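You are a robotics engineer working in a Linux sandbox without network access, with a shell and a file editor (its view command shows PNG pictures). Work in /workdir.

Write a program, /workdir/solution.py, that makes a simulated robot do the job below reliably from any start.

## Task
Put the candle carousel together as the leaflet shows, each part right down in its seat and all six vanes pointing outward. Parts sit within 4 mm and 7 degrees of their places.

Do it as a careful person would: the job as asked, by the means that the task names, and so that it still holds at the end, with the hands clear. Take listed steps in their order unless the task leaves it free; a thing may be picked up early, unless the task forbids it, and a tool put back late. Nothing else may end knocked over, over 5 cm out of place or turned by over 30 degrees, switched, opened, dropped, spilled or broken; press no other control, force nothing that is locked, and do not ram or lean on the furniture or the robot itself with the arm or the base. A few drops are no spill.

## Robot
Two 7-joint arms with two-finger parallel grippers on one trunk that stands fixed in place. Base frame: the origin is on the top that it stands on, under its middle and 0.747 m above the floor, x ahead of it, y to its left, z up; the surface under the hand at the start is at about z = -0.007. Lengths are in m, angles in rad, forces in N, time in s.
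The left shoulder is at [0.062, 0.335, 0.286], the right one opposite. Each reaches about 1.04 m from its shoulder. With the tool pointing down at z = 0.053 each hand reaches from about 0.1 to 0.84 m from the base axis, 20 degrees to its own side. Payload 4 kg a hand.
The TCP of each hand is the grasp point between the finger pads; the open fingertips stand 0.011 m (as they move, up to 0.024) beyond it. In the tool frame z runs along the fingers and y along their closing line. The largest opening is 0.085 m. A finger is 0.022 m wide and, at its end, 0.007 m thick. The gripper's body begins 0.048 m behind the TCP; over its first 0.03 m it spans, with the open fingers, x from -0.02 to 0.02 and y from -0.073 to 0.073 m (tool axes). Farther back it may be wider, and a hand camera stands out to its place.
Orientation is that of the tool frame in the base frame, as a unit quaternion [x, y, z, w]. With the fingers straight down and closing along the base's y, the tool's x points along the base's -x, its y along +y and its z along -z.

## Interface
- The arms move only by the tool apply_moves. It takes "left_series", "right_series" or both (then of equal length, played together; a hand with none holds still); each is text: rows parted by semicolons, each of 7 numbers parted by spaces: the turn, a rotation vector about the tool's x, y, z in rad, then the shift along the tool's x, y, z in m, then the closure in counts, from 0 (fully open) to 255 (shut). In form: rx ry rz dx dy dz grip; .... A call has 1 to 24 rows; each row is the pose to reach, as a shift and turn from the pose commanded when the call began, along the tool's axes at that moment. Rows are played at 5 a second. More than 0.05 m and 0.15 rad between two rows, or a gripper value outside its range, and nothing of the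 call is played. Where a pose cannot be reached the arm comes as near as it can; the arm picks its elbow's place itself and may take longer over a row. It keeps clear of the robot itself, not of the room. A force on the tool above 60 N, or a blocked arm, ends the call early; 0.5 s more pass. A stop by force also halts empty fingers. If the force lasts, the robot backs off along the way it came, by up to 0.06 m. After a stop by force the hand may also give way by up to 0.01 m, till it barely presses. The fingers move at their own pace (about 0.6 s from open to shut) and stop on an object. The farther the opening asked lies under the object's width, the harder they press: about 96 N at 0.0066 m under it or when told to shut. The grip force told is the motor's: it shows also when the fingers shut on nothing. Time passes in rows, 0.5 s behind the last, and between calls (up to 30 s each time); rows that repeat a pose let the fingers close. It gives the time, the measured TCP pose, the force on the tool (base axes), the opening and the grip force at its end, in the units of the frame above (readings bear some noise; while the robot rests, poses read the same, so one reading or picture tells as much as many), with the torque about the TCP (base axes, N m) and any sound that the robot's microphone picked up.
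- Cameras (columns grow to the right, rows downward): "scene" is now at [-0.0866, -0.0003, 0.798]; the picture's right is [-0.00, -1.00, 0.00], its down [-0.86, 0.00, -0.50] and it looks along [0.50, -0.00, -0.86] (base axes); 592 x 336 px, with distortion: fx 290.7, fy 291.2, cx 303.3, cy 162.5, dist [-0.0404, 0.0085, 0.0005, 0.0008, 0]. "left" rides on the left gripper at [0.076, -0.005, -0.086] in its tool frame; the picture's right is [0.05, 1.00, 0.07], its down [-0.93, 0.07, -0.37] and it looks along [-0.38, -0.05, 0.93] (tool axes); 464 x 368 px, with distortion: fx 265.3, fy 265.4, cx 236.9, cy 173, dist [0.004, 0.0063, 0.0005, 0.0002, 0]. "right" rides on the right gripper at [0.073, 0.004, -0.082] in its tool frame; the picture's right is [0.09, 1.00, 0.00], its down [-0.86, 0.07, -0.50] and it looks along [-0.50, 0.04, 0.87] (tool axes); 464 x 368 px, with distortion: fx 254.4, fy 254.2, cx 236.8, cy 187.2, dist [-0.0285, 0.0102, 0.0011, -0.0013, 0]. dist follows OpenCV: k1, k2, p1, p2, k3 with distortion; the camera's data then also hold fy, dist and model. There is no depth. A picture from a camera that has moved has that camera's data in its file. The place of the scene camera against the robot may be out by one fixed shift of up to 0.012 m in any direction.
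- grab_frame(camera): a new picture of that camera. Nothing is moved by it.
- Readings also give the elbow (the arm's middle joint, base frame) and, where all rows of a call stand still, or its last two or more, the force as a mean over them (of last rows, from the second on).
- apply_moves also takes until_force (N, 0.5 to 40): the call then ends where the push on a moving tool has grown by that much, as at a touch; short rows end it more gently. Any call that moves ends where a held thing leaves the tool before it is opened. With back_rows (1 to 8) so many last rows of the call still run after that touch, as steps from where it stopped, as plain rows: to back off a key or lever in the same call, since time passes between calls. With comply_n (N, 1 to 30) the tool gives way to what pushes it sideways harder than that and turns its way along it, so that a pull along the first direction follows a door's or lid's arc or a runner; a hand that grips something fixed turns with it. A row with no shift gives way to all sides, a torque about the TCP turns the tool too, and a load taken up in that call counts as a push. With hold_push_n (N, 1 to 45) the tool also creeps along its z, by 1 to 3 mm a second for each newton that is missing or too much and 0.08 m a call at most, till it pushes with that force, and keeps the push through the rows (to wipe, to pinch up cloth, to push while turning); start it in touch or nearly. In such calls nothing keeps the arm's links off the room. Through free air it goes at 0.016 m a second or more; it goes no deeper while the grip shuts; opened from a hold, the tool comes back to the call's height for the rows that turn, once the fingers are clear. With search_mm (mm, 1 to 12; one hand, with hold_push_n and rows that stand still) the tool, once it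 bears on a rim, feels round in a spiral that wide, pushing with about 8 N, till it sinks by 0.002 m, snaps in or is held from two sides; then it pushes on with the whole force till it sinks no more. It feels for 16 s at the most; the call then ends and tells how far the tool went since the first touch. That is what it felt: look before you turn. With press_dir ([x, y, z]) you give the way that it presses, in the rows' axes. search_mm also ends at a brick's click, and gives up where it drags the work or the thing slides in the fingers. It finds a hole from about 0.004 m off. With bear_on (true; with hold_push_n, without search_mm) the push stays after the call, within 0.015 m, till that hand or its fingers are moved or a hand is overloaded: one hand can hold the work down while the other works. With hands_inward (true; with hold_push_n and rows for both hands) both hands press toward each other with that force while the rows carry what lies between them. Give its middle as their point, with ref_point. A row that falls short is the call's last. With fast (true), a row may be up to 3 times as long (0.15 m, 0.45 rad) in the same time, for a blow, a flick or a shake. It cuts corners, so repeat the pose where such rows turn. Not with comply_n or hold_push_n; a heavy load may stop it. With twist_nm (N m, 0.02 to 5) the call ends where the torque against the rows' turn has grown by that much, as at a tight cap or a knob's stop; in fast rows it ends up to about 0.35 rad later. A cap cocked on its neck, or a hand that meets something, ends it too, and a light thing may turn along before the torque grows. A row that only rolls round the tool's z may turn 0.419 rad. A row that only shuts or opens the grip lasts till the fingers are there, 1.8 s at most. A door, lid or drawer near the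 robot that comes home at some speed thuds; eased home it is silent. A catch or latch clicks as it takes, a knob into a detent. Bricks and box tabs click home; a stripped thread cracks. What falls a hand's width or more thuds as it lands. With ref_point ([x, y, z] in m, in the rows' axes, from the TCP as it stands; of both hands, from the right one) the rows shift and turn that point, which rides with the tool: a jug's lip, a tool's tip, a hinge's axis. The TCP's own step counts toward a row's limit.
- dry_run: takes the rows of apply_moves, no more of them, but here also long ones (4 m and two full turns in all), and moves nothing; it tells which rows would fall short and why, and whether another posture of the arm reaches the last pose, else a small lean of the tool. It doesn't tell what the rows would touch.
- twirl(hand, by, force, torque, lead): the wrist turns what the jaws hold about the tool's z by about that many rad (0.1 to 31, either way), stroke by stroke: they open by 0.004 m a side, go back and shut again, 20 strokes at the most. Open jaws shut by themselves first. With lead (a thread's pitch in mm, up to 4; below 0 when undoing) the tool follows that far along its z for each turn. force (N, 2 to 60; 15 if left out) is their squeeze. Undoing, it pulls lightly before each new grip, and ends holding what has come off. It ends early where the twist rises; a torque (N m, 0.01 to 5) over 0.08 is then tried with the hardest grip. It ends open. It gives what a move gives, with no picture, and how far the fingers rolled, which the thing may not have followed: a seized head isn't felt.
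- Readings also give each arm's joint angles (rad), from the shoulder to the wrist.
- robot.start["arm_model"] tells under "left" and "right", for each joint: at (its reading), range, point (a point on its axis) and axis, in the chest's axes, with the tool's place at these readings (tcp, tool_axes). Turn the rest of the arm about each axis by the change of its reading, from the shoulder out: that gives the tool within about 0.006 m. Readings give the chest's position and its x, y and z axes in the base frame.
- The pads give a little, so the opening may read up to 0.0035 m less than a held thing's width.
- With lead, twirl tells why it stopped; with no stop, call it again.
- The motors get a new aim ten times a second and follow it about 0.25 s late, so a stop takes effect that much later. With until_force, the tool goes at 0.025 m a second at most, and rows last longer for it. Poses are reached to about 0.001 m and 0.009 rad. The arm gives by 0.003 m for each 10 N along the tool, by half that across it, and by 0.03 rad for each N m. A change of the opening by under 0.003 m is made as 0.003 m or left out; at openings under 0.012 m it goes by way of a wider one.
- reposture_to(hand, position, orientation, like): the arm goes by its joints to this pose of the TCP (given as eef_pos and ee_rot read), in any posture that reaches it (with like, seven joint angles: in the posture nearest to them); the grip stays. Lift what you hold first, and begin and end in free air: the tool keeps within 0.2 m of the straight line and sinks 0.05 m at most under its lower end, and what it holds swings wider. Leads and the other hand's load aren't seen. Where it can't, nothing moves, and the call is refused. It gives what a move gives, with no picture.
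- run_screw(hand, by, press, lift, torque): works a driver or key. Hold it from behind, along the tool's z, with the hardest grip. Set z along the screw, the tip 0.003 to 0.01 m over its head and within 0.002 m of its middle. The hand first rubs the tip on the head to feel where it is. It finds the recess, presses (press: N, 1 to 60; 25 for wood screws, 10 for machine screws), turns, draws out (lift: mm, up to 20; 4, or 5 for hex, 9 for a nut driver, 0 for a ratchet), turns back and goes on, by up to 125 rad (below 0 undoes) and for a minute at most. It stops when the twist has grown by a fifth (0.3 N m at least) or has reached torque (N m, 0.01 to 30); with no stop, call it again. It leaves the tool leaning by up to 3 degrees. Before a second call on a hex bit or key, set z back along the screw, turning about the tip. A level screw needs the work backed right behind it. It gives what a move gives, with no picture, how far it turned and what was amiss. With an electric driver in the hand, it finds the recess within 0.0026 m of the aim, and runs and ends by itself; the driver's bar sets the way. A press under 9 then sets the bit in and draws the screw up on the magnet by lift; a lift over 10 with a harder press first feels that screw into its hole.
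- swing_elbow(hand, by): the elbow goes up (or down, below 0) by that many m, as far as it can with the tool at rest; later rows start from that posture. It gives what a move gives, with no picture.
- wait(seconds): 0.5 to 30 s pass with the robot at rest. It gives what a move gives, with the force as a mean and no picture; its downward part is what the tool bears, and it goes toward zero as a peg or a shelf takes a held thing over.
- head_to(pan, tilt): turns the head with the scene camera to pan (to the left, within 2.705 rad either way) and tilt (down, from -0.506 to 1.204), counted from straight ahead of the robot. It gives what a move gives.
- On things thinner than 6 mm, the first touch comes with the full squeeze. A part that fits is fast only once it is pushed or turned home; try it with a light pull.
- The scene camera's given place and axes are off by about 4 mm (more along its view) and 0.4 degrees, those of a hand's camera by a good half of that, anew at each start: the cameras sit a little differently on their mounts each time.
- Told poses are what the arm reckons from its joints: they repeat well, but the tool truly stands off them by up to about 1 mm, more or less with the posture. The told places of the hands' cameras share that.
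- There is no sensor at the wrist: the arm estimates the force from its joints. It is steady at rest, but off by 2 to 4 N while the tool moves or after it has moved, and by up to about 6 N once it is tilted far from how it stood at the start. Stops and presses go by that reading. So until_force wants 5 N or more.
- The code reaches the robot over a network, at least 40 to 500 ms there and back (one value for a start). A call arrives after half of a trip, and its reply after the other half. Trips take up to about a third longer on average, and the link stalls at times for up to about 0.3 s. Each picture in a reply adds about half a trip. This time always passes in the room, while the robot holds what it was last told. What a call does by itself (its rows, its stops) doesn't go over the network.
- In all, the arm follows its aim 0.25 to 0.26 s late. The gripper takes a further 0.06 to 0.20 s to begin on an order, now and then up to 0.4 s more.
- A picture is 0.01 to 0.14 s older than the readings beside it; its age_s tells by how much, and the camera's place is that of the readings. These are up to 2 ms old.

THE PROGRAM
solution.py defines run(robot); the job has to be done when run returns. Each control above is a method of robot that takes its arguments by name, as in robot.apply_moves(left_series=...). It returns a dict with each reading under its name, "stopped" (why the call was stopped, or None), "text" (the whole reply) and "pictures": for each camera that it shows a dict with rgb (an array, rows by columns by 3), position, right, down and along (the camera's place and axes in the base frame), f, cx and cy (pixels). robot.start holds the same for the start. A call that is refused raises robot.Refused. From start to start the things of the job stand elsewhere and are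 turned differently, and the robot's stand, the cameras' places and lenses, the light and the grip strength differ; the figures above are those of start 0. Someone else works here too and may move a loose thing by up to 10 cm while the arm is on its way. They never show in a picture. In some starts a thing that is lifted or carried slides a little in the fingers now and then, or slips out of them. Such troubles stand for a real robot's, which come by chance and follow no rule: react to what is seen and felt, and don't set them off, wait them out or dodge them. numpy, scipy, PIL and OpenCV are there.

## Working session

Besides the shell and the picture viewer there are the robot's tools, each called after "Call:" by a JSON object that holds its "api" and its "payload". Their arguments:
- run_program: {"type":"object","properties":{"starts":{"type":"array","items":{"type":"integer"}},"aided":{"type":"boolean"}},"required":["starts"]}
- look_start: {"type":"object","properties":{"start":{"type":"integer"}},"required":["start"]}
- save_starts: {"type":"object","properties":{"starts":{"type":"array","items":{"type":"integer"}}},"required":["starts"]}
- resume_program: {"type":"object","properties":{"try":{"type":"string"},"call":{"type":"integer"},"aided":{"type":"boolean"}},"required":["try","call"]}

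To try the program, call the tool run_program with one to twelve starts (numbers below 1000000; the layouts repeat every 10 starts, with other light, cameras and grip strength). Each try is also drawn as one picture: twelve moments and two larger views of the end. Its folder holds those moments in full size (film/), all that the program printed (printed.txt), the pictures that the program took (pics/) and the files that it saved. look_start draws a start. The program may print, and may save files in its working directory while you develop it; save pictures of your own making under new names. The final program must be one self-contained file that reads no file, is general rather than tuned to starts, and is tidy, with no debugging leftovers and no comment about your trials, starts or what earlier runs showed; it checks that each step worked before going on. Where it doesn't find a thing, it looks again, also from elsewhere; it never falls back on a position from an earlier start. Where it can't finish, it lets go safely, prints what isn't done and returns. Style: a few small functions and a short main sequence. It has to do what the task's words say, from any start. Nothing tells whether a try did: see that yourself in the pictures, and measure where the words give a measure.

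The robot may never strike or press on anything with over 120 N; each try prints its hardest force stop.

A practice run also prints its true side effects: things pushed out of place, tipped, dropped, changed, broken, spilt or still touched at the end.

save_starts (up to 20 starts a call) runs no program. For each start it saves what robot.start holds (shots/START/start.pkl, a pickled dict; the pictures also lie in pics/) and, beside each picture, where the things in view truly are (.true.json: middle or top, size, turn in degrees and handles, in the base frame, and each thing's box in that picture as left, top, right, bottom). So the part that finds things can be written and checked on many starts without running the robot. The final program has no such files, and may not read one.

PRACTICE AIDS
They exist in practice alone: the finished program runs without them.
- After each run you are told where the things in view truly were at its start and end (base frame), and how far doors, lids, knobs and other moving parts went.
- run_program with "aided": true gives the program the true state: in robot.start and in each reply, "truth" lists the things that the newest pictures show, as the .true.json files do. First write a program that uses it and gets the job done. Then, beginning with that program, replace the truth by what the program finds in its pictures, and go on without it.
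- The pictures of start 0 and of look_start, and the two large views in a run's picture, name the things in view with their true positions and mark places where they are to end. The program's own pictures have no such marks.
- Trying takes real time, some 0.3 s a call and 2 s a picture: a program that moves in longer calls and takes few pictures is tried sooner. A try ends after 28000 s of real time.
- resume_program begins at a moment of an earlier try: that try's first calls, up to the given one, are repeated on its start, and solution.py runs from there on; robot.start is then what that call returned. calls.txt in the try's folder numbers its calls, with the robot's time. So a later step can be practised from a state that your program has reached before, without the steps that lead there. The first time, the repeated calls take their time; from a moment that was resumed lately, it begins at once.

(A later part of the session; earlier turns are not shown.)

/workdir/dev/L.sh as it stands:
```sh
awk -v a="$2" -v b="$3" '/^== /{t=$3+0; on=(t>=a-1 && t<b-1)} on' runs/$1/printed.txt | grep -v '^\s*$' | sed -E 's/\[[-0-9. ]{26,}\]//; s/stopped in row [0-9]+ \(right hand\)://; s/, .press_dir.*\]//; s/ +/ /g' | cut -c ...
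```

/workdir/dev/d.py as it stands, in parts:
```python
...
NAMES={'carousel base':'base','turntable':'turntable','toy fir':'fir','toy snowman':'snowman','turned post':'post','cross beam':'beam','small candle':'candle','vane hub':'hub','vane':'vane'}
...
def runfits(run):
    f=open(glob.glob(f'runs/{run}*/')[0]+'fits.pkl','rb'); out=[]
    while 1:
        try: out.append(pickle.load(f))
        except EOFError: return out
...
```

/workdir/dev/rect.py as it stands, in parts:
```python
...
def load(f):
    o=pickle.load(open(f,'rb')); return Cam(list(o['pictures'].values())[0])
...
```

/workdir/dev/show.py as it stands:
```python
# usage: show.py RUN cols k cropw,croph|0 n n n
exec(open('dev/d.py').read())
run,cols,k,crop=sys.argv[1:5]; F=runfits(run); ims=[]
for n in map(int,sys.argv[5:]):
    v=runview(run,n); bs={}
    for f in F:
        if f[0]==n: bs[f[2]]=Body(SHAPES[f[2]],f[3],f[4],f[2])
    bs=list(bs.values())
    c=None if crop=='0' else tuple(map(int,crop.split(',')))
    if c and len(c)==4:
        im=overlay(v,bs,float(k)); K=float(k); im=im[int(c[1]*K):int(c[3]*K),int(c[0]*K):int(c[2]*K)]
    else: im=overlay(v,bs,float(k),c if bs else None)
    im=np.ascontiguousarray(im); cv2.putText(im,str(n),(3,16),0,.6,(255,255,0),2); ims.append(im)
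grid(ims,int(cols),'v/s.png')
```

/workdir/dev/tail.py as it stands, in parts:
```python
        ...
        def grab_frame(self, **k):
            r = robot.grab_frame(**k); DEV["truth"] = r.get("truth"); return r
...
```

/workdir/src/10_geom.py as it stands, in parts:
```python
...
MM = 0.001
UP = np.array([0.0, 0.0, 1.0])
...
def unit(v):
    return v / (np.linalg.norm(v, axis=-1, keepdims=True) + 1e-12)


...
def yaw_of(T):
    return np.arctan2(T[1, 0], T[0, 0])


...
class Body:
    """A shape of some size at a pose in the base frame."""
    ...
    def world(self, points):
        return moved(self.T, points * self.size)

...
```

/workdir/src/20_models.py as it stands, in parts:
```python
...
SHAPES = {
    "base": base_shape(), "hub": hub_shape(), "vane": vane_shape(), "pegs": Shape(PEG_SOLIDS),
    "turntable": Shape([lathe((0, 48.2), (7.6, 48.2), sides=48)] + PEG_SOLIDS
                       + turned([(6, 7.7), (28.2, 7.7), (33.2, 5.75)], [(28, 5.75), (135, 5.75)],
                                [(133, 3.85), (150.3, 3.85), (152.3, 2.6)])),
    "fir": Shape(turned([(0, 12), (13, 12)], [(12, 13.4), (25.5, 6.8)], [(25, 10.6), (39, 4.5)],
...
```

View /workdir/runs/013_start55/film.png

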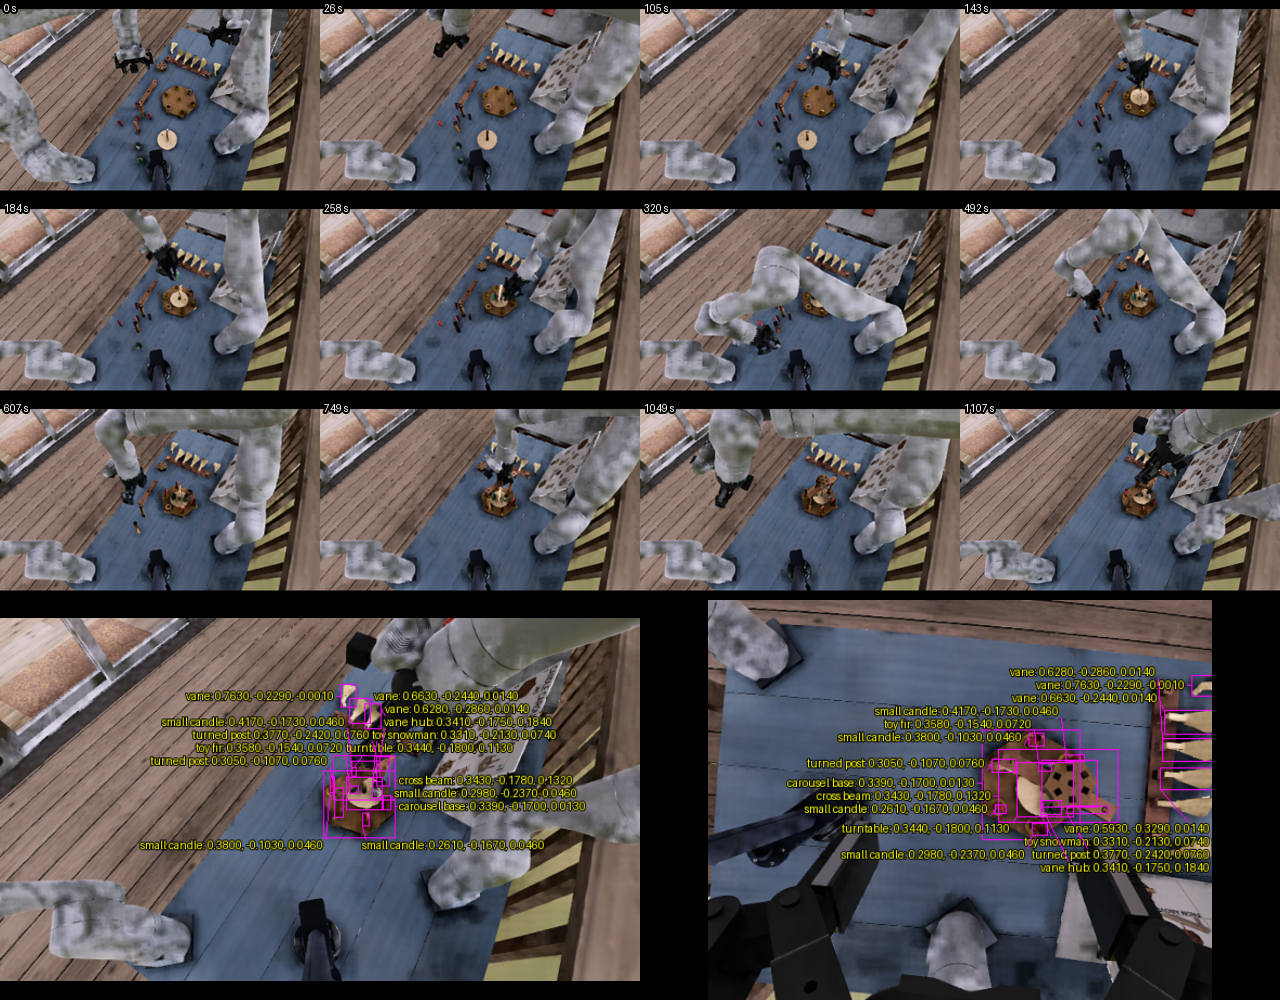

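```bash
cd /workdir && bash dev/L.sh 013_start55 715 818 150 | grep -v found | tail -56
```

```text
 mv t=744 [ 340. -166. 234.] e [-0.1 -0.2 -0.2] [ 0.1 -0.2 -0. ] F [-0.5, -0.7, -0.7] gap 25.6 swing 
 p126 in hand beam q 0.76 0.76
 p126 carrier base q 0.59 0.59 [-2.3 -1.4 -1. ] [ 0. 0. -0.]
 mv t=746 [ 338. -168. 226.] e [-0.3 -0.4 -0.3] [ 0.1 -0.1 0. ] F [0.4, -1.1, 1.2] gap 25.6 
 p127 in hand beam q 0.75 0.75
 p127 carrier base q 0.60 0.60 [-0. -0.1 0.3] [ 0. 0. -0.]
 mv t=749 [ 338. -168. 203.] e [ 0. 0.2 -0. ] [ 0.1 -0.1 0.1] F [-0.5, -1.8, 0.1] gap 25.6 {'until_force': 7} 
 p128 in hand beam q 0.76 0.76
 p128 carrier base q 0.61 0.61 [ 0.1 -0.3 0.2] [ 0. 0. -0.]
 mv t=751 [ 338. -168. 203.] e [-0.1 0.5 -0.4] [ 0.1 -0.1 0.1] F [-0.6, -1.9, 0.1] gap 25.6 {'until_force': 7} 
 mv t=754 [ 339. -168. 154.] e [0.6 0.2 8. ] [ 0.1 -0.1 0.1] F [-0.5, -2.0, 1.8] gap 25.6 {'until_force': 7} the force on the tool changed by as much 
 PUSH beam 0 [0.6 0.2 1. ]
 mv t=755 [ 339. -168. 154.] e [ 0. 0. -0.1] [ 0. 0. -0.] F [-0.5, -1.9, 1.2] gap 33.6 
 mv t=756 [ 338. -168. 184.] e [-0.6 -0.4 -0.2] [-0. 0. -0.] F [-1.7, -2.0, -1.1] gap 33.6 
 mv t=758 [ 338. -167. 233.] e [-0.5 0.5 0.3] [-0. 0. -0.] F [-0.7, -1.9, -0.2] gap 34.0 
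 mv t=759 [ 338. -168. 232.] e [-0.4 0.4 -0.2] [-0. 0. 0.] F [-0.5, -1.7, -0.3] gap 85.3 
 mv t=760 [ 338. -168. 232.] e [-0.4 0.4 -0.2] [ 0.1 -0.2 -0. ] F [-0.5, -1.7, -0.3] gap 85.3 
 p129 seated beam q 0.62 0.62 [0.1 0.1 0.1] [-0. -0. 0.]
== hub 759.8
 mv t=767 [ 596. -115. 232.] e [ 0.1 -0.1 -0.3] [-0.2 -0.2 0.2] F [-1.3, -2.2, 0.8] gap 85.3 swing 
 plan [0.]
 mv t=769 [ 596. -114. 232.] e [-0.2 0.4 -0.2] [-0.1 -0.1 0.1] F [-0.7, -0.9, -0.2] gap 85.3 swing 
 p131 approach hub q 0.76 0.63 [ 2.9 -0.4 0.4] [ 0. -0. -2.4]
 mv t=774 [ 599. -115. 64.] e [-0.1 0.1 -0.5] [0.2 0.1 0.1] F [-1.3, -1.5, 1.0] gap 73.9 
 p132 approach hub q 0.78 0.69 [ 0.1 -0. 1.6] [ 0. 0. -0.1]
 mv t=777 [ 599. -115. 19.] e [-0.4 0.3 -0. ] [0.2 0.1 0.2] F [-1.0, -2.5, 0.6] gap 73.9 {'until_force': 6} 
 mv t=779 [ 599. -115. 19.] e [-0. -0. 0.1] [-0. -0. 0.2] F [-0.1, -2.2, 1.5] gap 56.7 
 gap 0.0567 0.0573 Hold(point=(0, 0, 14), width=55.6, reach=9, yaw=90, roll=0)
 p133 gripped hub q 0.00 0.00 [-0.3 -0.8 -0.9] [-0.1 -0.1 0.9]
 mv t=781 [ 599. -115. 44.] e [-0. 0.1 0.5] [-0. -0. 0.2] F [-0.8, -1.4, 0.5] gap 56.7 
 mv t=782 [ 599. -115. 233.] e [-0.3 -0.3 0.2] [-0. -0. 0.2] F [-0.4, -1.4, -0.4] gap 56.7 
 mv t=786 [ 338. -169. 232.] e [ 0. -0.2 -0.3] [ 0.2 0.2 -0.3] F [0.0, 0.0, -0.2] gap 56.7 swing 
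 p134 in hand hub q 0.95 0.95
 p134 carrier base q 0.59 0.59 [ 2.2 0.8 -0.1] [ 0. -0. 0.1]
 mv t=788 [ 341. -168. 225.] e [ 0.1 -0.1 -0.3] [-0. 0. 0.2] F [0.0, -1.8, 0.2] gap 56.7 
 p135 in hand hub q 0.92 0.92
 p135 carrier beam q 0.75 0.75 [-0.1 -0.5 0.2] [ 0. -0. -0.1]
 mv t=791 [ 340. -169. 202.] e [-0.4 -0.1 0.1] [-0. 0. 0.2] F [-1.1, -1.1, 0.3] gap 56.7 {'until_force': 7} 
 p136 in hand hub q 0.88 0.88
 p136 carrier beam q 0.70 0.70 [-0.1 -0. 0.3] [-0. -0. -0.]
 mv t=793 [ 340. -169. 202.] e [-0.3 -0.1 0.2] [-0. 0. 0.3] F [-1.1, -1.1, 0.4] gap 56.7 {'until_force': 7} 
 mv t=795 [ 341. -169. 176.] e [ 0.6 -0.1 6.9] [-0. 0. 0.3] F [-1.0, -1.8, 1.0] gap 56.7 {'until_force': 7} the force on the tool changed by as much a
 PUSH hub 0 [ 0.6 -0.1 -0.1]
 mv t=796 [ 341. -169. 176.] e [-0. 0.1 -0.2] [-0. -0. -0.] F [-0.9, -1.2, -0.2] gap 64.9 
 mv t=798 [ 340. -169. 207.] e [-0.7 -0. 0.3] [-0. 0. -0.1] F [0.3, -3.0, 0.8] gap 64.9 
 mv t=799 [ 341. -168. 233.] e [-0.4 0.4 0. ] [ 0.1 0. -0.1] F [-0.8, -1.5, -0.7] gap 64.9 
 mv t=800 [ 341. -168. 232.] e [-0.4 0.4 -0.2] [ 0.1 0. -0.1] F [-0.8, -1.5, -0.6] gap 85.3 
 mv t=801 [ 340. -168. 238.] e [-0.8 0.3 -0.3] [ 0.2 0.2 -0.1] F [-0.8, -1.1, 0.3] gap 85.3 
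 p137 seated hub q 0.08 0.08 [-0.1 -0.3 -0.2] [ 0.4 -0.9 0.1]
 mv t=804 [ 341. -169. 237.] e [-0.1 0.2 -0.5] [ 0.2 0. -0.1] F [-0.5, -1.7, -0.7] gap 85.3 swing 
 p138 seated hub q 0.11 0.07 [-0. -7.9 0.2] [-0.2 0.6 -0.4]
 mv t=809 [ 341. -169. 237.] e [ 0.1 -0.3 -0.7] [ 0.2 0.1 -0.1] F [0.1, -2.2, -0.1] gap 85.3 swing 
 p139 seated hub q 0.10 0.10 [ 0.8 -0.8 0.1] [0.2 0.1 0.5]
 mv t=818 [ 341. -169. 237.] e [-0.2 0.2 -0.4] [-0.1 0.1 -0.2] F [-1.6, -1.6, 1.5] gap 85.3 swing 
 p140 seated hub q 0.05 0.05 [ 0.9 -0.3 0. ] [-0.5 0. 0.4]
hub: it did not stay in its seat
```

```bash
cd /workdir && export OMP_NUM_THREADS=1 OPENBLAS_NUM_THREADS=1 && python dev/show.py 013_start55 3 1.3 0 129 133 136 137 138 140 && cat > dev/tr.py <<'E'
import sys,pickle,glob
d=glob.glob(f'runs/{sys.argv[1]}*/')[0]
for n in sys.argv[3:]:
    o=pickle.load(open(d+'p%03d.pkl'%int(n),'rb'))
    print(n,(o['T'][:3,3]*1000).round(1),[(t['name'][-6:],t['centre'],t['yaw'],t['foot_top_z']) for t in o['truth'] or [] if any(t['name'].endswith(k) for k in sys.argv[2].split(','))])
E
python dev/tr.py 013_start55 turntable,hub,beam 129 133 135 136 137 138 140; grep -n " 79[4-9]\.\| 800\." runs/013_start55/calls.txt | cut -c1-200
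```

```text
129 [ 338.5 -167.5  232.5] [('ntable', [0.339, -0.17, 0.09], -23.0, [0.013, 0.167]), ('s beam', [0.34, -0.17, 0.131], 118.0, [0.125, 0.137]), ('ne hub', [0.598, -0.117, 0.005], -99.0, [-0.008, 0.017])]
133 [ 599.1 -115.1   19.1] [('ntable', [0.339, -0.17, 0.09], -23.0, [0.013, 0.167]), ('s beam', [0.34, -0.17, 0.131], 118.0, [0.125, 0.137]), ('ne hub', [0.598, -0.116, 0.005], -100.0, [-0.008, 0.018])]
135 [ 340.7 -168.2  225.4] [('ntable', [0.339, -0.17, 0.09], -23.0, [0.013, 0.167]), ('s beam', [0.34, -0.17, 0.131], 118.0, [0.125, 0.137]), ('ne hub', [0.34, -0.169, 0.211], -62.0, [0.198, 0.224])]
136 [ 340.  -168.7  202. ] [('ntable', [0.339, -0.17, 0.09], -23.0, [0.013, 0.167]), ('s beam', [0.34, -0.17, 0.131], 118.0, [0.125, 0.137]), ('ne hub', [0.339, -0.17, 0.188], -62.0, [0.175, 0.2])]
137 [ 340.2 -168.5  237.6] [('ntable', [0.344, -0.18, 0.113], -25.0, [0.03, 0.195]), ('s beam', [0.343, -0.178, 0.132], 118.0, [0.126, 0.138]), ('ne hub', [0.341, -0.175, 0.184], -62.0, [0.169, 0.2])]
138 [ 340.9 -168.6  237.4] [('ntable', [0.344, -0.18, 0.113], -25.0, [0.03, 0.195]), ('s beam', [0.343, -0.178, 0.132], 118.0, [0.126, 0.138]), ('ne hub', [0.341, -0.175, 0.184], -62.0, [0.169, 0.2])]
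140 [ 340.8 -168.6  237.5] [('ntable', [0.344, -0.18, 0.113], -25.0, [0.03, 0.195]), ('s beam', [0.343, -0.178, 0.132], 118.0, [0.126, 0.138]), ('ne hub', [0.341, -0.175, 0.184], -62.0, [0.169, 0.2])]
442:442 795.1 s apply_moves
443:443 796.4 s apply_moves
444:444 797.7 s apply_moves
445:445 798.6 s apply_moves
446:446 799.9 s apply_moves
447:447 800.8 s apply_moves
```

View /workdir/v/s.png

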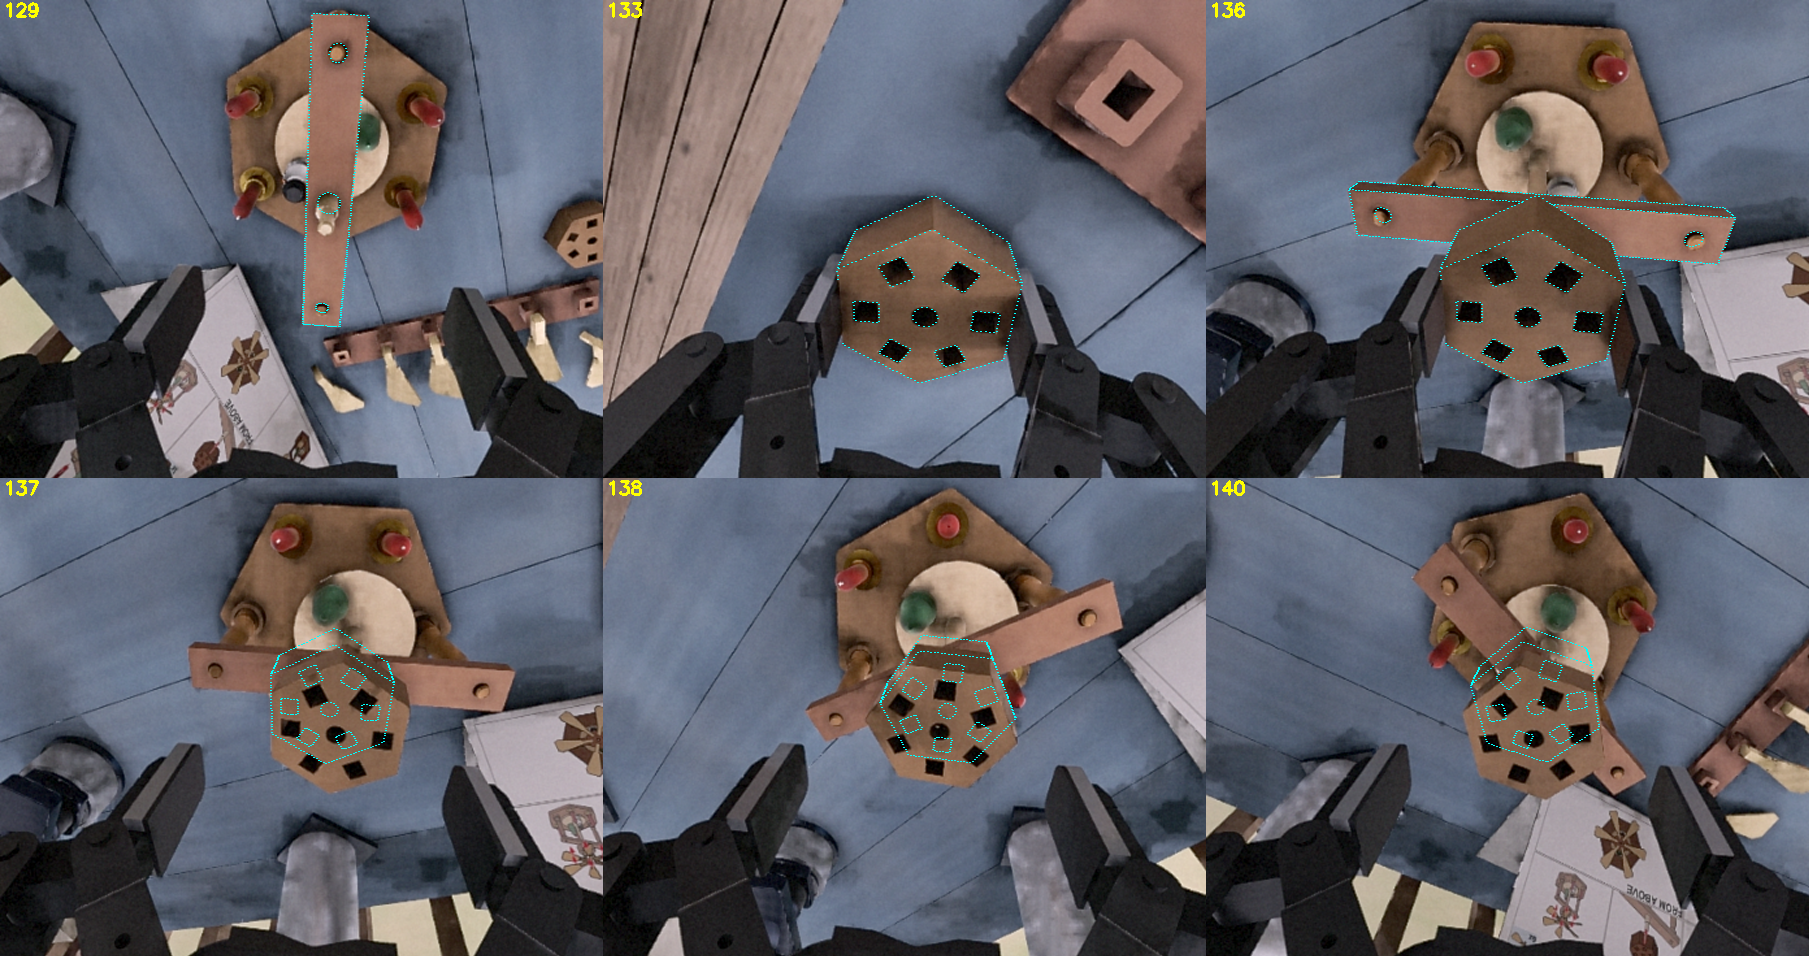

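```bash
cd /workdir && cat > solution.py <<'E'
import numpy as np
def run(robot):
    def see(tag):
        r = robot.grab_frame(camera="right")
        print(tag, r.get("right_eef_pos"), r.get("right_finger_gap"), [(t['name'][-6:], t['centre'], t['yaw']) for t in r.get("truth") or [] if t['name'] in ("turntable", "vane hub", "cross beam")])
    print(robot.start["text"])
    see("start")
    for k in range(6):
        r = robot.apply_moves(right_series="0 0 0 0 0 -0.0075 60")
        print(r["right_contact_force"], r["right_ft_torque"])
        see(k)
E
```

```text
(no output)
```

Call:
{"api": "resume_program", "payload": {"try": "013_start55", "call": 443, "aided": true}}

```text
start 55: the program ran to its end; ended at 804 s after 13 calls; force stops 0; side effects: none; picture: runs/014_start55/film.png
truly, at the start (base frame, m): carousel base middle [0.34, -0.17, 0.013], turned 118.0 degrees; turntable middle [0.137, -0.064, 0.069], turned -52.0 degrees; toy fir middle [0.059, 0.078, 0.022], turned 149.0 degrees; toy snowman middle [0.129, 0.077, 0.021], turned 95.0 degrees; turned post middle [0.288, 0.035, 0.058], turned 159.0 degrees; turned post middle [0.207, 0.071, 0.058], turned 160.0 degrees; cross beam middle [0.432, -0.01, -0.002], turned -37.0 degrees; small candle middle [0.337, 0.062, 0.026], turned 162.0 degrees; small candle middle [0.263, 0.004, 0.026], turned 104.0 degrees; small candle middle [0.265, 0.067, 0.026], turned 173.0 degrees; small candle middle [0.254, 0.155, 0.026], turned 131.0 degrees; vane hub middle [0.598, -0.117, 0.005], turned -99.0 degrees; vane middle [0.763, -0.229, -0.001], turned -28.0 degrees; vane middle [0.663, -0.244, 0.014], turned -40.0 degrees; vane middle [0.628, -0.286, 0.014], turned -40.0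 degrees; vane middle [0.593, -0.329, 0.014], turned -40.0 degrees
truly, at the end (base frame, m): carousel base middle [0.339, -0.17, 0.013], turned 118.0 degrees; turntable middle [0.343, -0.18, 0.112], turned -26.0 degrees; toy fir middle [0.358, -0.152, 0.072], turned 148.0 degrees; toy snowman middle [0.33, -0.21, 0.072], turned -92.0 degrees; turned post middle [0.305, -0.107, 0.076], turned 154.0 degrees; turned post middle [0.377, -0.242, 0.076], turned 142.0 degrees; cross beam middle [0.343, -0.179, 0.132], turned 118.0 degrees; small candle middle [0.261, -0.167, 0.046], turned -163.0 degrees; small candle middle [0.38, -0.103, 0.046], turned 68.0 degrees; small candle middle [0.298, -0.237, 0.046], turned 43.0 degrees; small candle middle [0.417, -0.173, 0.046], turned -177.0 degrees; vane hub middle [0.341, -0.178, 0.184], turned -62.0 degrees; vane middle [0.628, -0.286, 0.014], turned -40.0 degrees; vane middle [0.593, -0.329, 0.014], turned -40.0 degrees; vane middle [0.558, -0.371, 0.014], turned -40.0 degrees; vane middle [0.524, -0.46, -0.001], turned -31.0 degrees
clock: 796.4
left_eef_pos: [0.3493, 0.5501, 0.3498]
left_ee_rot: [0.0, 1.0, 0.0, 0.0]
left_contact_force: [2.5, 0.3, 0.1]
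left_mean force: [2.49, 0.39, -0.05]
left_ft_torque: [-0.15, 0.73, -0.03]
left_finger_gap: 0.0853
left_grip_force: 0.0
left_joint angles: [1.489, -0.745, 1.255, 1.613, 0.716, 1.751, 2.96]
left_elbow: [0.047, 0.6111, 0.5991]
right_eef_pos: [0.3408, -0.1686, 0.1762]
right_ee_rot: [0.97, 0.244, -0.001, -0.002]
right_contact_force: [-0.9, -1.2, -0.2]
right_mean force: [-0.94, -1.46, 0.16]
right_ft_torque: [0.15, -0.07, -0.08]
right_finger_gap: 0.0649
right_grip_force: 0.1
right_joint angles: [0.461, 0.222, -0.063, 2.086, 0.012, 0.838, -0.037]
right_elbow: [0.145, -0.294, 0.6959]
right joints allow a turn about the tool's z of: [4.538, -4.538]
chest position: [0.0, 0.0001, 0.2857]
chest axes: [[1.0, 0.0, 0.0], [0.0, 1.0, 0.0], [0.0, 0.0, 1.0]]
head pan, tilt: [-0.192, 1.052]
start None None [('ntable', [0.34, -0.172, 0.09], -24.0), ('s beam', [0.341, -0.172, 0.132], 118.0), ('ne hub', [0.342, -0.173, 0.163], -62.0)]
[-0.3, -2.0, 0.4] [0.39, 0.13, -0.15]
0 None None [('ntable', [0.34, -0.172, 0.097], -24.0), ('s beam', [0.341, -0.172, 0.131], 118.0), ('ne hub', [0.341, -0.173, 0.17], -62.0)]
[-0.9, -2.5, -1.2] [0.47, -0.09, -0.04]
1 None None [('ntable', [0.34, -0.172, 0.105], -24.0), ('s beam', [0.341, -0.171, 0.131], 118.0), ('ne hub', [0.341, -0.173, 0.178], -62.0)]
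[-0.4, -2.3, 0.4] [0.43, 0.03, 0.0]
2 None None [('ntable', [0.342, -0.175, 0.112], -26.0), ('s beam', [0.342, -0.174, 0.132], 118.0), ('ne hub', [0.342, -0.173, 0.184], -62.0)]
[-0.3, -2.0, 1.3] [0.14, -0.09, -0.19]
3 None None [('ntable', [0.343, -0.178, 0.112], -26.0), ('s beam', [0.342, -0.176, 0.132], 118.0), ('ne hub', [0.341, -0.174, 0.184], -62.0)]
[-0.8, -1.7, 0.2] [0.15, -0.19, -0.07]
4 None None [('ntable', [0.342, -0.178, 0.112], -26.0), ('s beam', [0.342, -0.177, 0.132], 118.0), ('ne hub', [0.34, -0.175, 0.184], -62.0)]
[-0.3, -1.1, 0.0] [0.02, -0.16, -0.05]
5 None None [('ntable', [0.343, -0.18, 0.112], -26.0), ('s beam', [0.343, -0.179, 0.132], 118.0), ('ne hub', [0.341, -0.178, 0.184], -62.0)]
```

```bash
cd /workdir && cat > solution.py <<'E'
import numpy as np
def run(robot):
    def see(tag):
        r = robot.grab_frame(camera="right")
        print(tag, [(t['name'][-4:], t['centre'], t['foot_top_z'][0]) for t in r.get("truth") or [] if t['name'] in ("turntable", "vane hub", "cross beam", "turned post")])
    see("start")
    for k, row in enumerate(["0 0 0 0 0 0 30", "0 0 0 0 0 0 0", "0 0 0 0 0 -0.03 0"]):
        r = robot.apply_moves(right_series=row)
        print(r["right_contact_force"], r["right_ft_torque"], r["right_finger_gap"])
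        see(k)
E
```

```text
(no output)
```

Call:
{"api": "resume_program", "payload": {"try": "013_start55", "call": 443, "aided": true}}

```text
start 55: the program ran to its end; ended at 801 s after 7 calls; force stops 0; side effects: none; picture: runs/015_start55/film.png
truly, at the start (base frame, m): carousel base middle [0.34, -0.17, 0.013], turned 118.0 degrees; turntable middle [0.137, -0.064, 0.069], turned -52.0 degrees; toy fir middle [0.059, 0.078, 0.022], turned 149.0 degrees; toy snowman middle [0.129, 0.077, 0.021], turned 95.0 degrees; turned post middle [0.288, 0.035, 0.058], turned 159.0 degrees; turned post middle [0.207, 0.071, 0.058], turned 160.0 degrees; cross beam middle [0.432, -0.01, -0.002], turned -37.0 degrees; small candle middle [0.337, 0.062, 0.026], turned 162.0 degrees; small candle middle [0.263, 0.004, 0.026], turned 104.0 degrees; small candle middle [0.265, 0.067, 0.026], turned 173.0 degrees; small candle middle [0.254, 0.155, 0.026], turned 131.0 degrees; vane hub middle [0.598, -0.117, 0.005], turned -99.0 degrees; vane middle [0.763, -0.229, -0.001], turned -28.0 degrees; vane middle [0.663, -0.244, 0.014], turned -40.0 degrees; vane middle [0.628, -0.286, 0.014], turned -40.0 degrees; vane middle [0.593, -0.329, 0.014], turned -40.0 degrees
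truly, at the end (base frame, m): carousel base middle [0.339, -0.17, 0.013], turned 118.0 degrees; turntable middle [0.339, -0.17, 0.09], turned -24.0 degrees; toy fir middle [0.352, -0.141, 0.051], turned 150.0 degrees; toy snowman middle [0.326, -0.2, 0.049], turned -90.0 degrees; turned post middle [0.303, -0.103, 0.075], turned 154.0 degrees; turned post middle [0.375, -0.238, 0.075], turned 142.0 degrees; cross beam middle [0.34, -0.17, 0.131], turned 118.0 degrees; small candle middle [0.261, -0.168, 0.046], turned -163.0 degrees; small candle middle [0.38, -0.103, 0.046], turned 68.0 degrees; small candle middle [0.298, -0.237, 0.046], turned 43.0 degrees; small candle middle [0.418, -0.173, 0.046], turned -176.0 degrees; vane hub middle [0.339, -0.17, 0.162], turned -62.0 degrees; vane middle [0.593, -0.329, 0.014], turned -40.0 degrees; vane middle [0.558, -0.371, 0.014], turned -40.0 degrees; vane middle [0.524, -0.46, -0.001], turned -31.0 degrees; vane rack middle [0.58, -0.282, 0.004], turned 140.0 degrees
start [('able', [0.34, -0.172, 0.09], 0.011), ('post', [0.304, -0.104, 0.075], 0.009), ('post', [0.376, -0.239, 0.075], 0.009), ('beam', [0.341, -0.172, 0.132], 0.126), (' hub', [0.342, -0.173, 0.163], 0.149)]
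[-0.2, -2.2, 0.0] [0.19, 0.1, -0.17] 0.0756
0 [('able', [0.339, -0.17, 0.09], 0.013), ('post', [0.303, -0.103, 0.075], 0.01), ('post', [0.375, -0.238, 0.075], 0.01), ('beam', [0.34, -0.17, 0.131], 0.125), (' hub', [0.339, -0.17, 0.162], 0.149)]
[-0.2, -2.2, 0.0] [0.18, 0.09, -0.16] 0.0853
1 [('able', [0.339, -0.17, 0.09], 0.013), ('post', [0.303, -0.103, 0.075], 0.01), ('post', [0.375, -0.238, 0.075], 0.01), ('beam', [0.34, -0.17, 0.131], 0.125), (' hub', [0.339, -0.17, 0.162], 0.149)]
[-0.4, -0.9, 1.2] [0.05, -0.11, 0.15] 0.0853
2 [('able', [0.339, -0.17, 0.09], 0.013), ('post', [0.303, -0.103, 0.075], 0.01), ('post', [0.375, -0.238, 0.075], 0.01), ('beam', [0.34, -0.17, 0.131], 0.125), (' hub', [0.339, -0.17, 0.162], 0.149)]
```

```bash
cd /workdir && export OMP_NUM_THREADS=1 OPENBLAS_NUM_THREADS=1 && cat > dev/spin.py <<'E'
exec(open('dev/d.py').read())
for d in sorted(sum([glob.glob(f'runs/{p}*/') for p in sys.argv[1:]],[])):
    run=d[5:-1]; out=[]
    for n,what,name,T,size,before in runfits(run):
        if name=='turntable' and what in('carrier','seated') or name in('fir','snowman') and what=='seated':
            o=pickle.load(open(d+'p%03d.pkl'%n,'rb')); t=[t for t in o['truth'] if t['name']=='turntable']
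            if name!='turntable': out.append(f'{name[0].upper()}{n}'); continue
            if t: out.append(f"{t[0]['yaw']:.0f}:{(np.degrees(yaw_of(before))-t[0]['yaw']+90)%180-90:.0f}>{(np.degrees(yaw_of(T))-t[0]['yaw']+90)%180-90:.0f}")
    print(run,*out[1:])
E
python dev/spin.py 011 013; python dev/show.py 013_start55 4 1 0 22 23 24 28 29 30 42 43
```

```text
011_start47 176:89>89 176:89>89 F28 175:-89>90 175:90>89 S41
011_start49 137:88>89 137:89>89 F28 135:-89>89 135:89>-90 S36
011_start50 145:-89>-90 145:-90>-90 F36 146:89>-90 146:-90>-90 S49
011_start51 146:-89>90 146:90>90 F27 145:-89>90 145:90>90 S36
011_start52 139:-89>-89 139:-89>-89 F27 141:89>87 141:87>86 S36
011_start53 -117:-88>-86 -117:-86>-89 F28 -115:89>-89 -115:-89>-89 S36
011_start54 164:35>32 164:32>32 F27 163:33>34 163:34>35 S35
011_start55 1:-89>-90 1:-90>-90 F27 2:89>89 2:89>-90 S36
011_start56 -29:90>-90 -29:-90>90 F35 -28:89>-90 -28:-90>-90 S47
011_start58 25:87>90 25:90>90 F28 25:90>90 25:90>89 S36
013_start1005 -9:-90>-90 -9:-90>-90 F26 -8:89>89 -8:89>89 S34
013_start1025 2:88>90 2:90>90 F33 2:90>-90 2:-90>90 S40
013_start54 166:89>-90 166:-90>-90 F25 165:-89>-90 165:-90>-89 S34
013_start55 -20:88>89 -20:89>89 F25 -19:88>89 -19:89>88 -23:-88>90 -23:90>89 -27:-87>-89 -27:-89>-87 S67
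013_start56 -18:89>-90 -18:-90>-90 F25 -16:88>89 -16:89>89 S37
013_start58 28:90>-90 28:-90>89 F25 27:-90>-90 27:-90>89 S32
```

View /workdir/v/s.png

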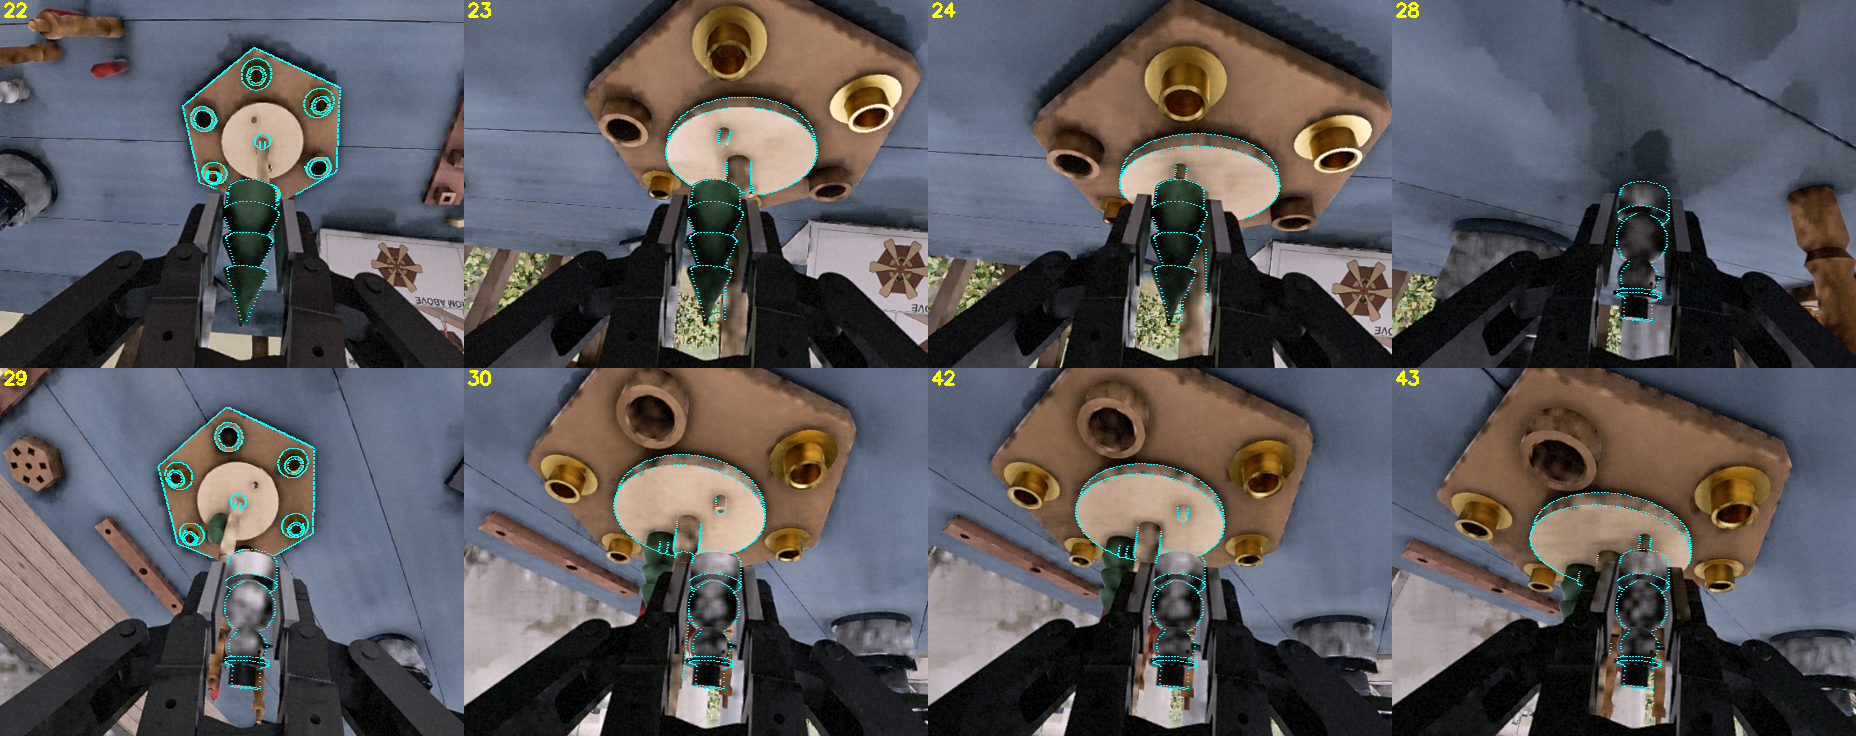

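```bash
cd /workdir && export OMP_NUM_THREADS=1 OPENBLAS_NUM_THREADS=1 && cat > dev/err.py <<'E'
# errors along the camera's level view direction (and up) against truth
exec(open('dev/d.py').read())
names=sys.argv[1].split(',')
for d in sorted(sum([glob.glob(f'runs/{p}*/') for p in sys.argv[2:]],[])):
    run=d[5:-1]; cur=None; k=0
    for n,what,name,T,size,before in runfits(run):
        if what=='approach':
            if name in names and (name!=cur or k>2): k=0; print('\n'+run[-4:],name[:4],end=' ')
            cur=name
        if cur not in names or what=='seated': continue
        k+=1
        if k>9 or what=='in hand' and k<8: continue
        o=pickle.load(open(d+'p%03d.pkl'%n,'rb')); b=Body(SHAPES[name],T,size,name); c=b.world((b.shape.corners.min(0)+b.shape.corners.max(0))/2)
        ts=[np.array(t['centre']) for t in o['truth'] if NAMES.get(t['name'])==name]
        if not ts: print(what[:2],'?',end=' '); continue
        e=min((c-t for t in ts),key=np.linalg.norm)/MM; u=unit(np.cross(UP,o['T'][:3,1]))
        if what=='gripped': print('cam%.0f'%np.degrees(np.arccos(-o['picture']['along'][2])),end=' ')
        print(f'{what[:2] if what!="carrier" else name[:2].upper()} {e@u:.1f},{e@np.cross(UP,u):.1f},{e[2]:.1f}',end=' |')
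E
python dev/err.py fir,snowman 013 011_start5[0256]
```

```text
rt50 fir ap 0.2,-0.7,0.1 |ap 1.1,-0.7,0.9 |cam56 gr 1.1,-1.0,-0.1 |BA -0.3,0.3,-0.4 |TU -0.3,-0.4,0.6 |in 2.0,0.3,0.4 |TU -0.6,-0.4,0.4 |
rt50 snow ap 1.6,0.5,0.7 |ap 2.1,0.2,0.7 |cam56 gr 2.6,-0.8,0.7 |BA 0.4,-1.4,-0.7 |TU 0.8,-2.1,0.4 |in 1.3,-2.1,0.9 |TU 1.1,-2.2,1.2 |
rt52 fir ap -0.5,0.5,1.2 |ap -0.0,0.4,1.4 |cam53 gr 0.5,0.3,1.0 |BA -0.4,1.2,1.8 |TU 0.2,1.3,1.4 |in 0.3,0.8,1.2 |TU 0.1,1.0,1.4 |
rt52 snow ap -0.9,0.5,0.7 |ap -0.3,0.5,1.5 |cam13 gr -0.1,0.3,1.7 |BA -1.6,0.5,1.7 |TU -1.4,-0.1,0.7 |in -0.2,0.3,1.8 |TU -1.4,0.4,0.5 |
rt55 fir ap 0.4,1.0,0.2 |ap 0.8,0.6,1.0 |cam58 gr 1.2,0.5,0.6 |BA 0.9,0.9,-0.3 |TU 0.1,0.8,-0.0 |in 2.6,0.4,-0.2 |TU 0.1,0.8,0.0 |
rt55 snow ap 1.0,1.5,-0.6 |ap 1.0,0.9,0.2 |cam58 gr 0.8,0.9,0.2 |BA -0.6,-0.2,-0.1 |TU -1.0,-0.3,0.2 |in 1.1,0.3,0.7 |TU -1.1,0.1,0.4 |
rt56 fir ap 0.3,1.0,-0.2 |ap 0.9,0.6,0.4 |cam52 gr 1.3,0.4,0.5 |BA 1.0,0.4,-0.3 |TU -0.0,-0.4,0.6 |in 1.2,0.8,0.2 |TU -0.2,-0.3,0.4 |
rt56 snow ap 1.1,-0.0,0.1 |ap 1.4,-0.1,0.5 |cam52 gr 1.9,0.6,0.3 |BA -0.6,0.6,-0.2 |TU -0.9,0.3,0.8 |in 1.0,-0.0,0.6 |TU -0.7,0.3,0.8 |
1005 fir ap 0.3,-0.6,0.2 |ap 1.2,-0.3,0.9 |cam60 gr 2.1,0.0,0.3 |BA 0.9,-0.5,-0.7 |TU 0.0,-0.2,0.1 |in 1.9,-0.1,-0.2 |TU 0.3,-0.3,0.1 |
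1005 snow ap 0.5,-0.1,0.5 |ap 0.7,-0.2,0.6 |cam70 gr 1.3,-0.7,0.4 |BA -0.3,1.5,-0.8 |TU -0.1,0.9,0.2 |in 0.9,0.5,0.8 |TU -0.2,1.0,0.3 |
1025 fir ap -0.8,0.3,1.1 |ap 0.4,-0.2,1.2 |cam61 gr 0.8,-0.5,0.5 |BA -0.2,-0.2,0.7 |TU -0.1,-0.3,0.5 |in 1.2,-0.6,-0.0 |TU -0.2,-0.5,0.2 |
1025 snow ap -0.4,-0.9,0.8 |ap 0.1,-0.8,0.5 |cam51 gr 0.8,-0.4,0.5 |BA 0.7,-0.0,0.2 |TU -0.4,-0.3,0.0 |in 1.1,0.3,0.2 |TU -0.5,-0.3,-0.1 |
rt54 fir ap 1.1,-0.1,-1.8 |ap 1.3,-0.6,-0.7 |cam56 gr 1.2,-0.8,-0.1 |BA 0.0,0.8,0.8 |TU 0.7,0.2,0.6 |in 0.3,-0.2,0.5 |TU 0.5,0.4,0.4 |
rt54 snow ap 1.5,-0.3,0.8 |ap 2.0,-0.4,1.5 |cam57 gr 2.2,-1.0,1.5 |BA 0.4,-0.7,0.2 |TU -0.6,-0.3,-0.0 |in 2.4,-1.1,1.3 |TU -0.6,-0.4,-0.1 |
rt55 fir ap 1.6,4.7,3.6 |ap 1.3,3.5,3.5 |cam58 gr 2.0,1.0,3.4 |BA 1.1,2.4,2.4 |TU 3.0,1.1,3.6 |in 3.2,1.7,2.7 |TU 3.0,1.6,4.0 |
rt55 snow ap 7.5,3.7,2.7 |ap 6.5,2.6,3.5 |cam58 gr 6.6,0.9,3.3 |BA 0.5,0.9,2.2 |TU 3.3,1.4,3.5 |in 6.3,0.1,4.3 |TU 2.8,2.0,3.2 |
rt55 snow ap 1.5,-0.2,2.6 |ap 1.2,0.2,3.5 |cam18 gr 0.7,0.1,3.5 |BA 2.0,0.4,2.4 |TU 0.8,0.8,4.4 |in 1.4,0.7,3.8 |TU 0.7,0.6,4.8 |
rt56 fir ap 0.2,0.3,-0.4 |ap 0.7,0.2,0.4 |cam52 gr 1.2,-0.4,-0.2 |BA 0.8,1.1,0.0 |TU -0.8,0.2,0.2 |in 1.7,0.3,0.5 |TU -0.8,0.2,0.3 |
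rt56 snow ap 1.0,-0.0,-0.2 |ap 1.5,-0.1,0.3 |cam52 gr 1.8,0.2,0.2 |BA -0.4,0.5,-0.2 |TU -0.4,0.7,0.5 |in 1.2,0.0,1.2 |TU -0.3,0.4,0.6 |
rt58 fir ap -0.1,0.3,-0.1 |ap -0.0,0.2,0.4 |cam22 gr -0.6,-0.7,0.5 |BA -0.0,0.6,0.6 |TU -0.3,-0.1,0.6 |in -1.3,-0.5,0.4 |TU -0.4,-0.2,0.5 |
rt58 snow ap 0.6,-0.3,0.7 |ap 0.9,-0.3,1.4 |cam18 gr 1.0,0.0,1.6 |BA 0.6,-0.5,0.7 |TU -0.4,-0.0,0.5 |in 0.4,0.1,1.9 |TU -0.3,0.2,0.7 |
```

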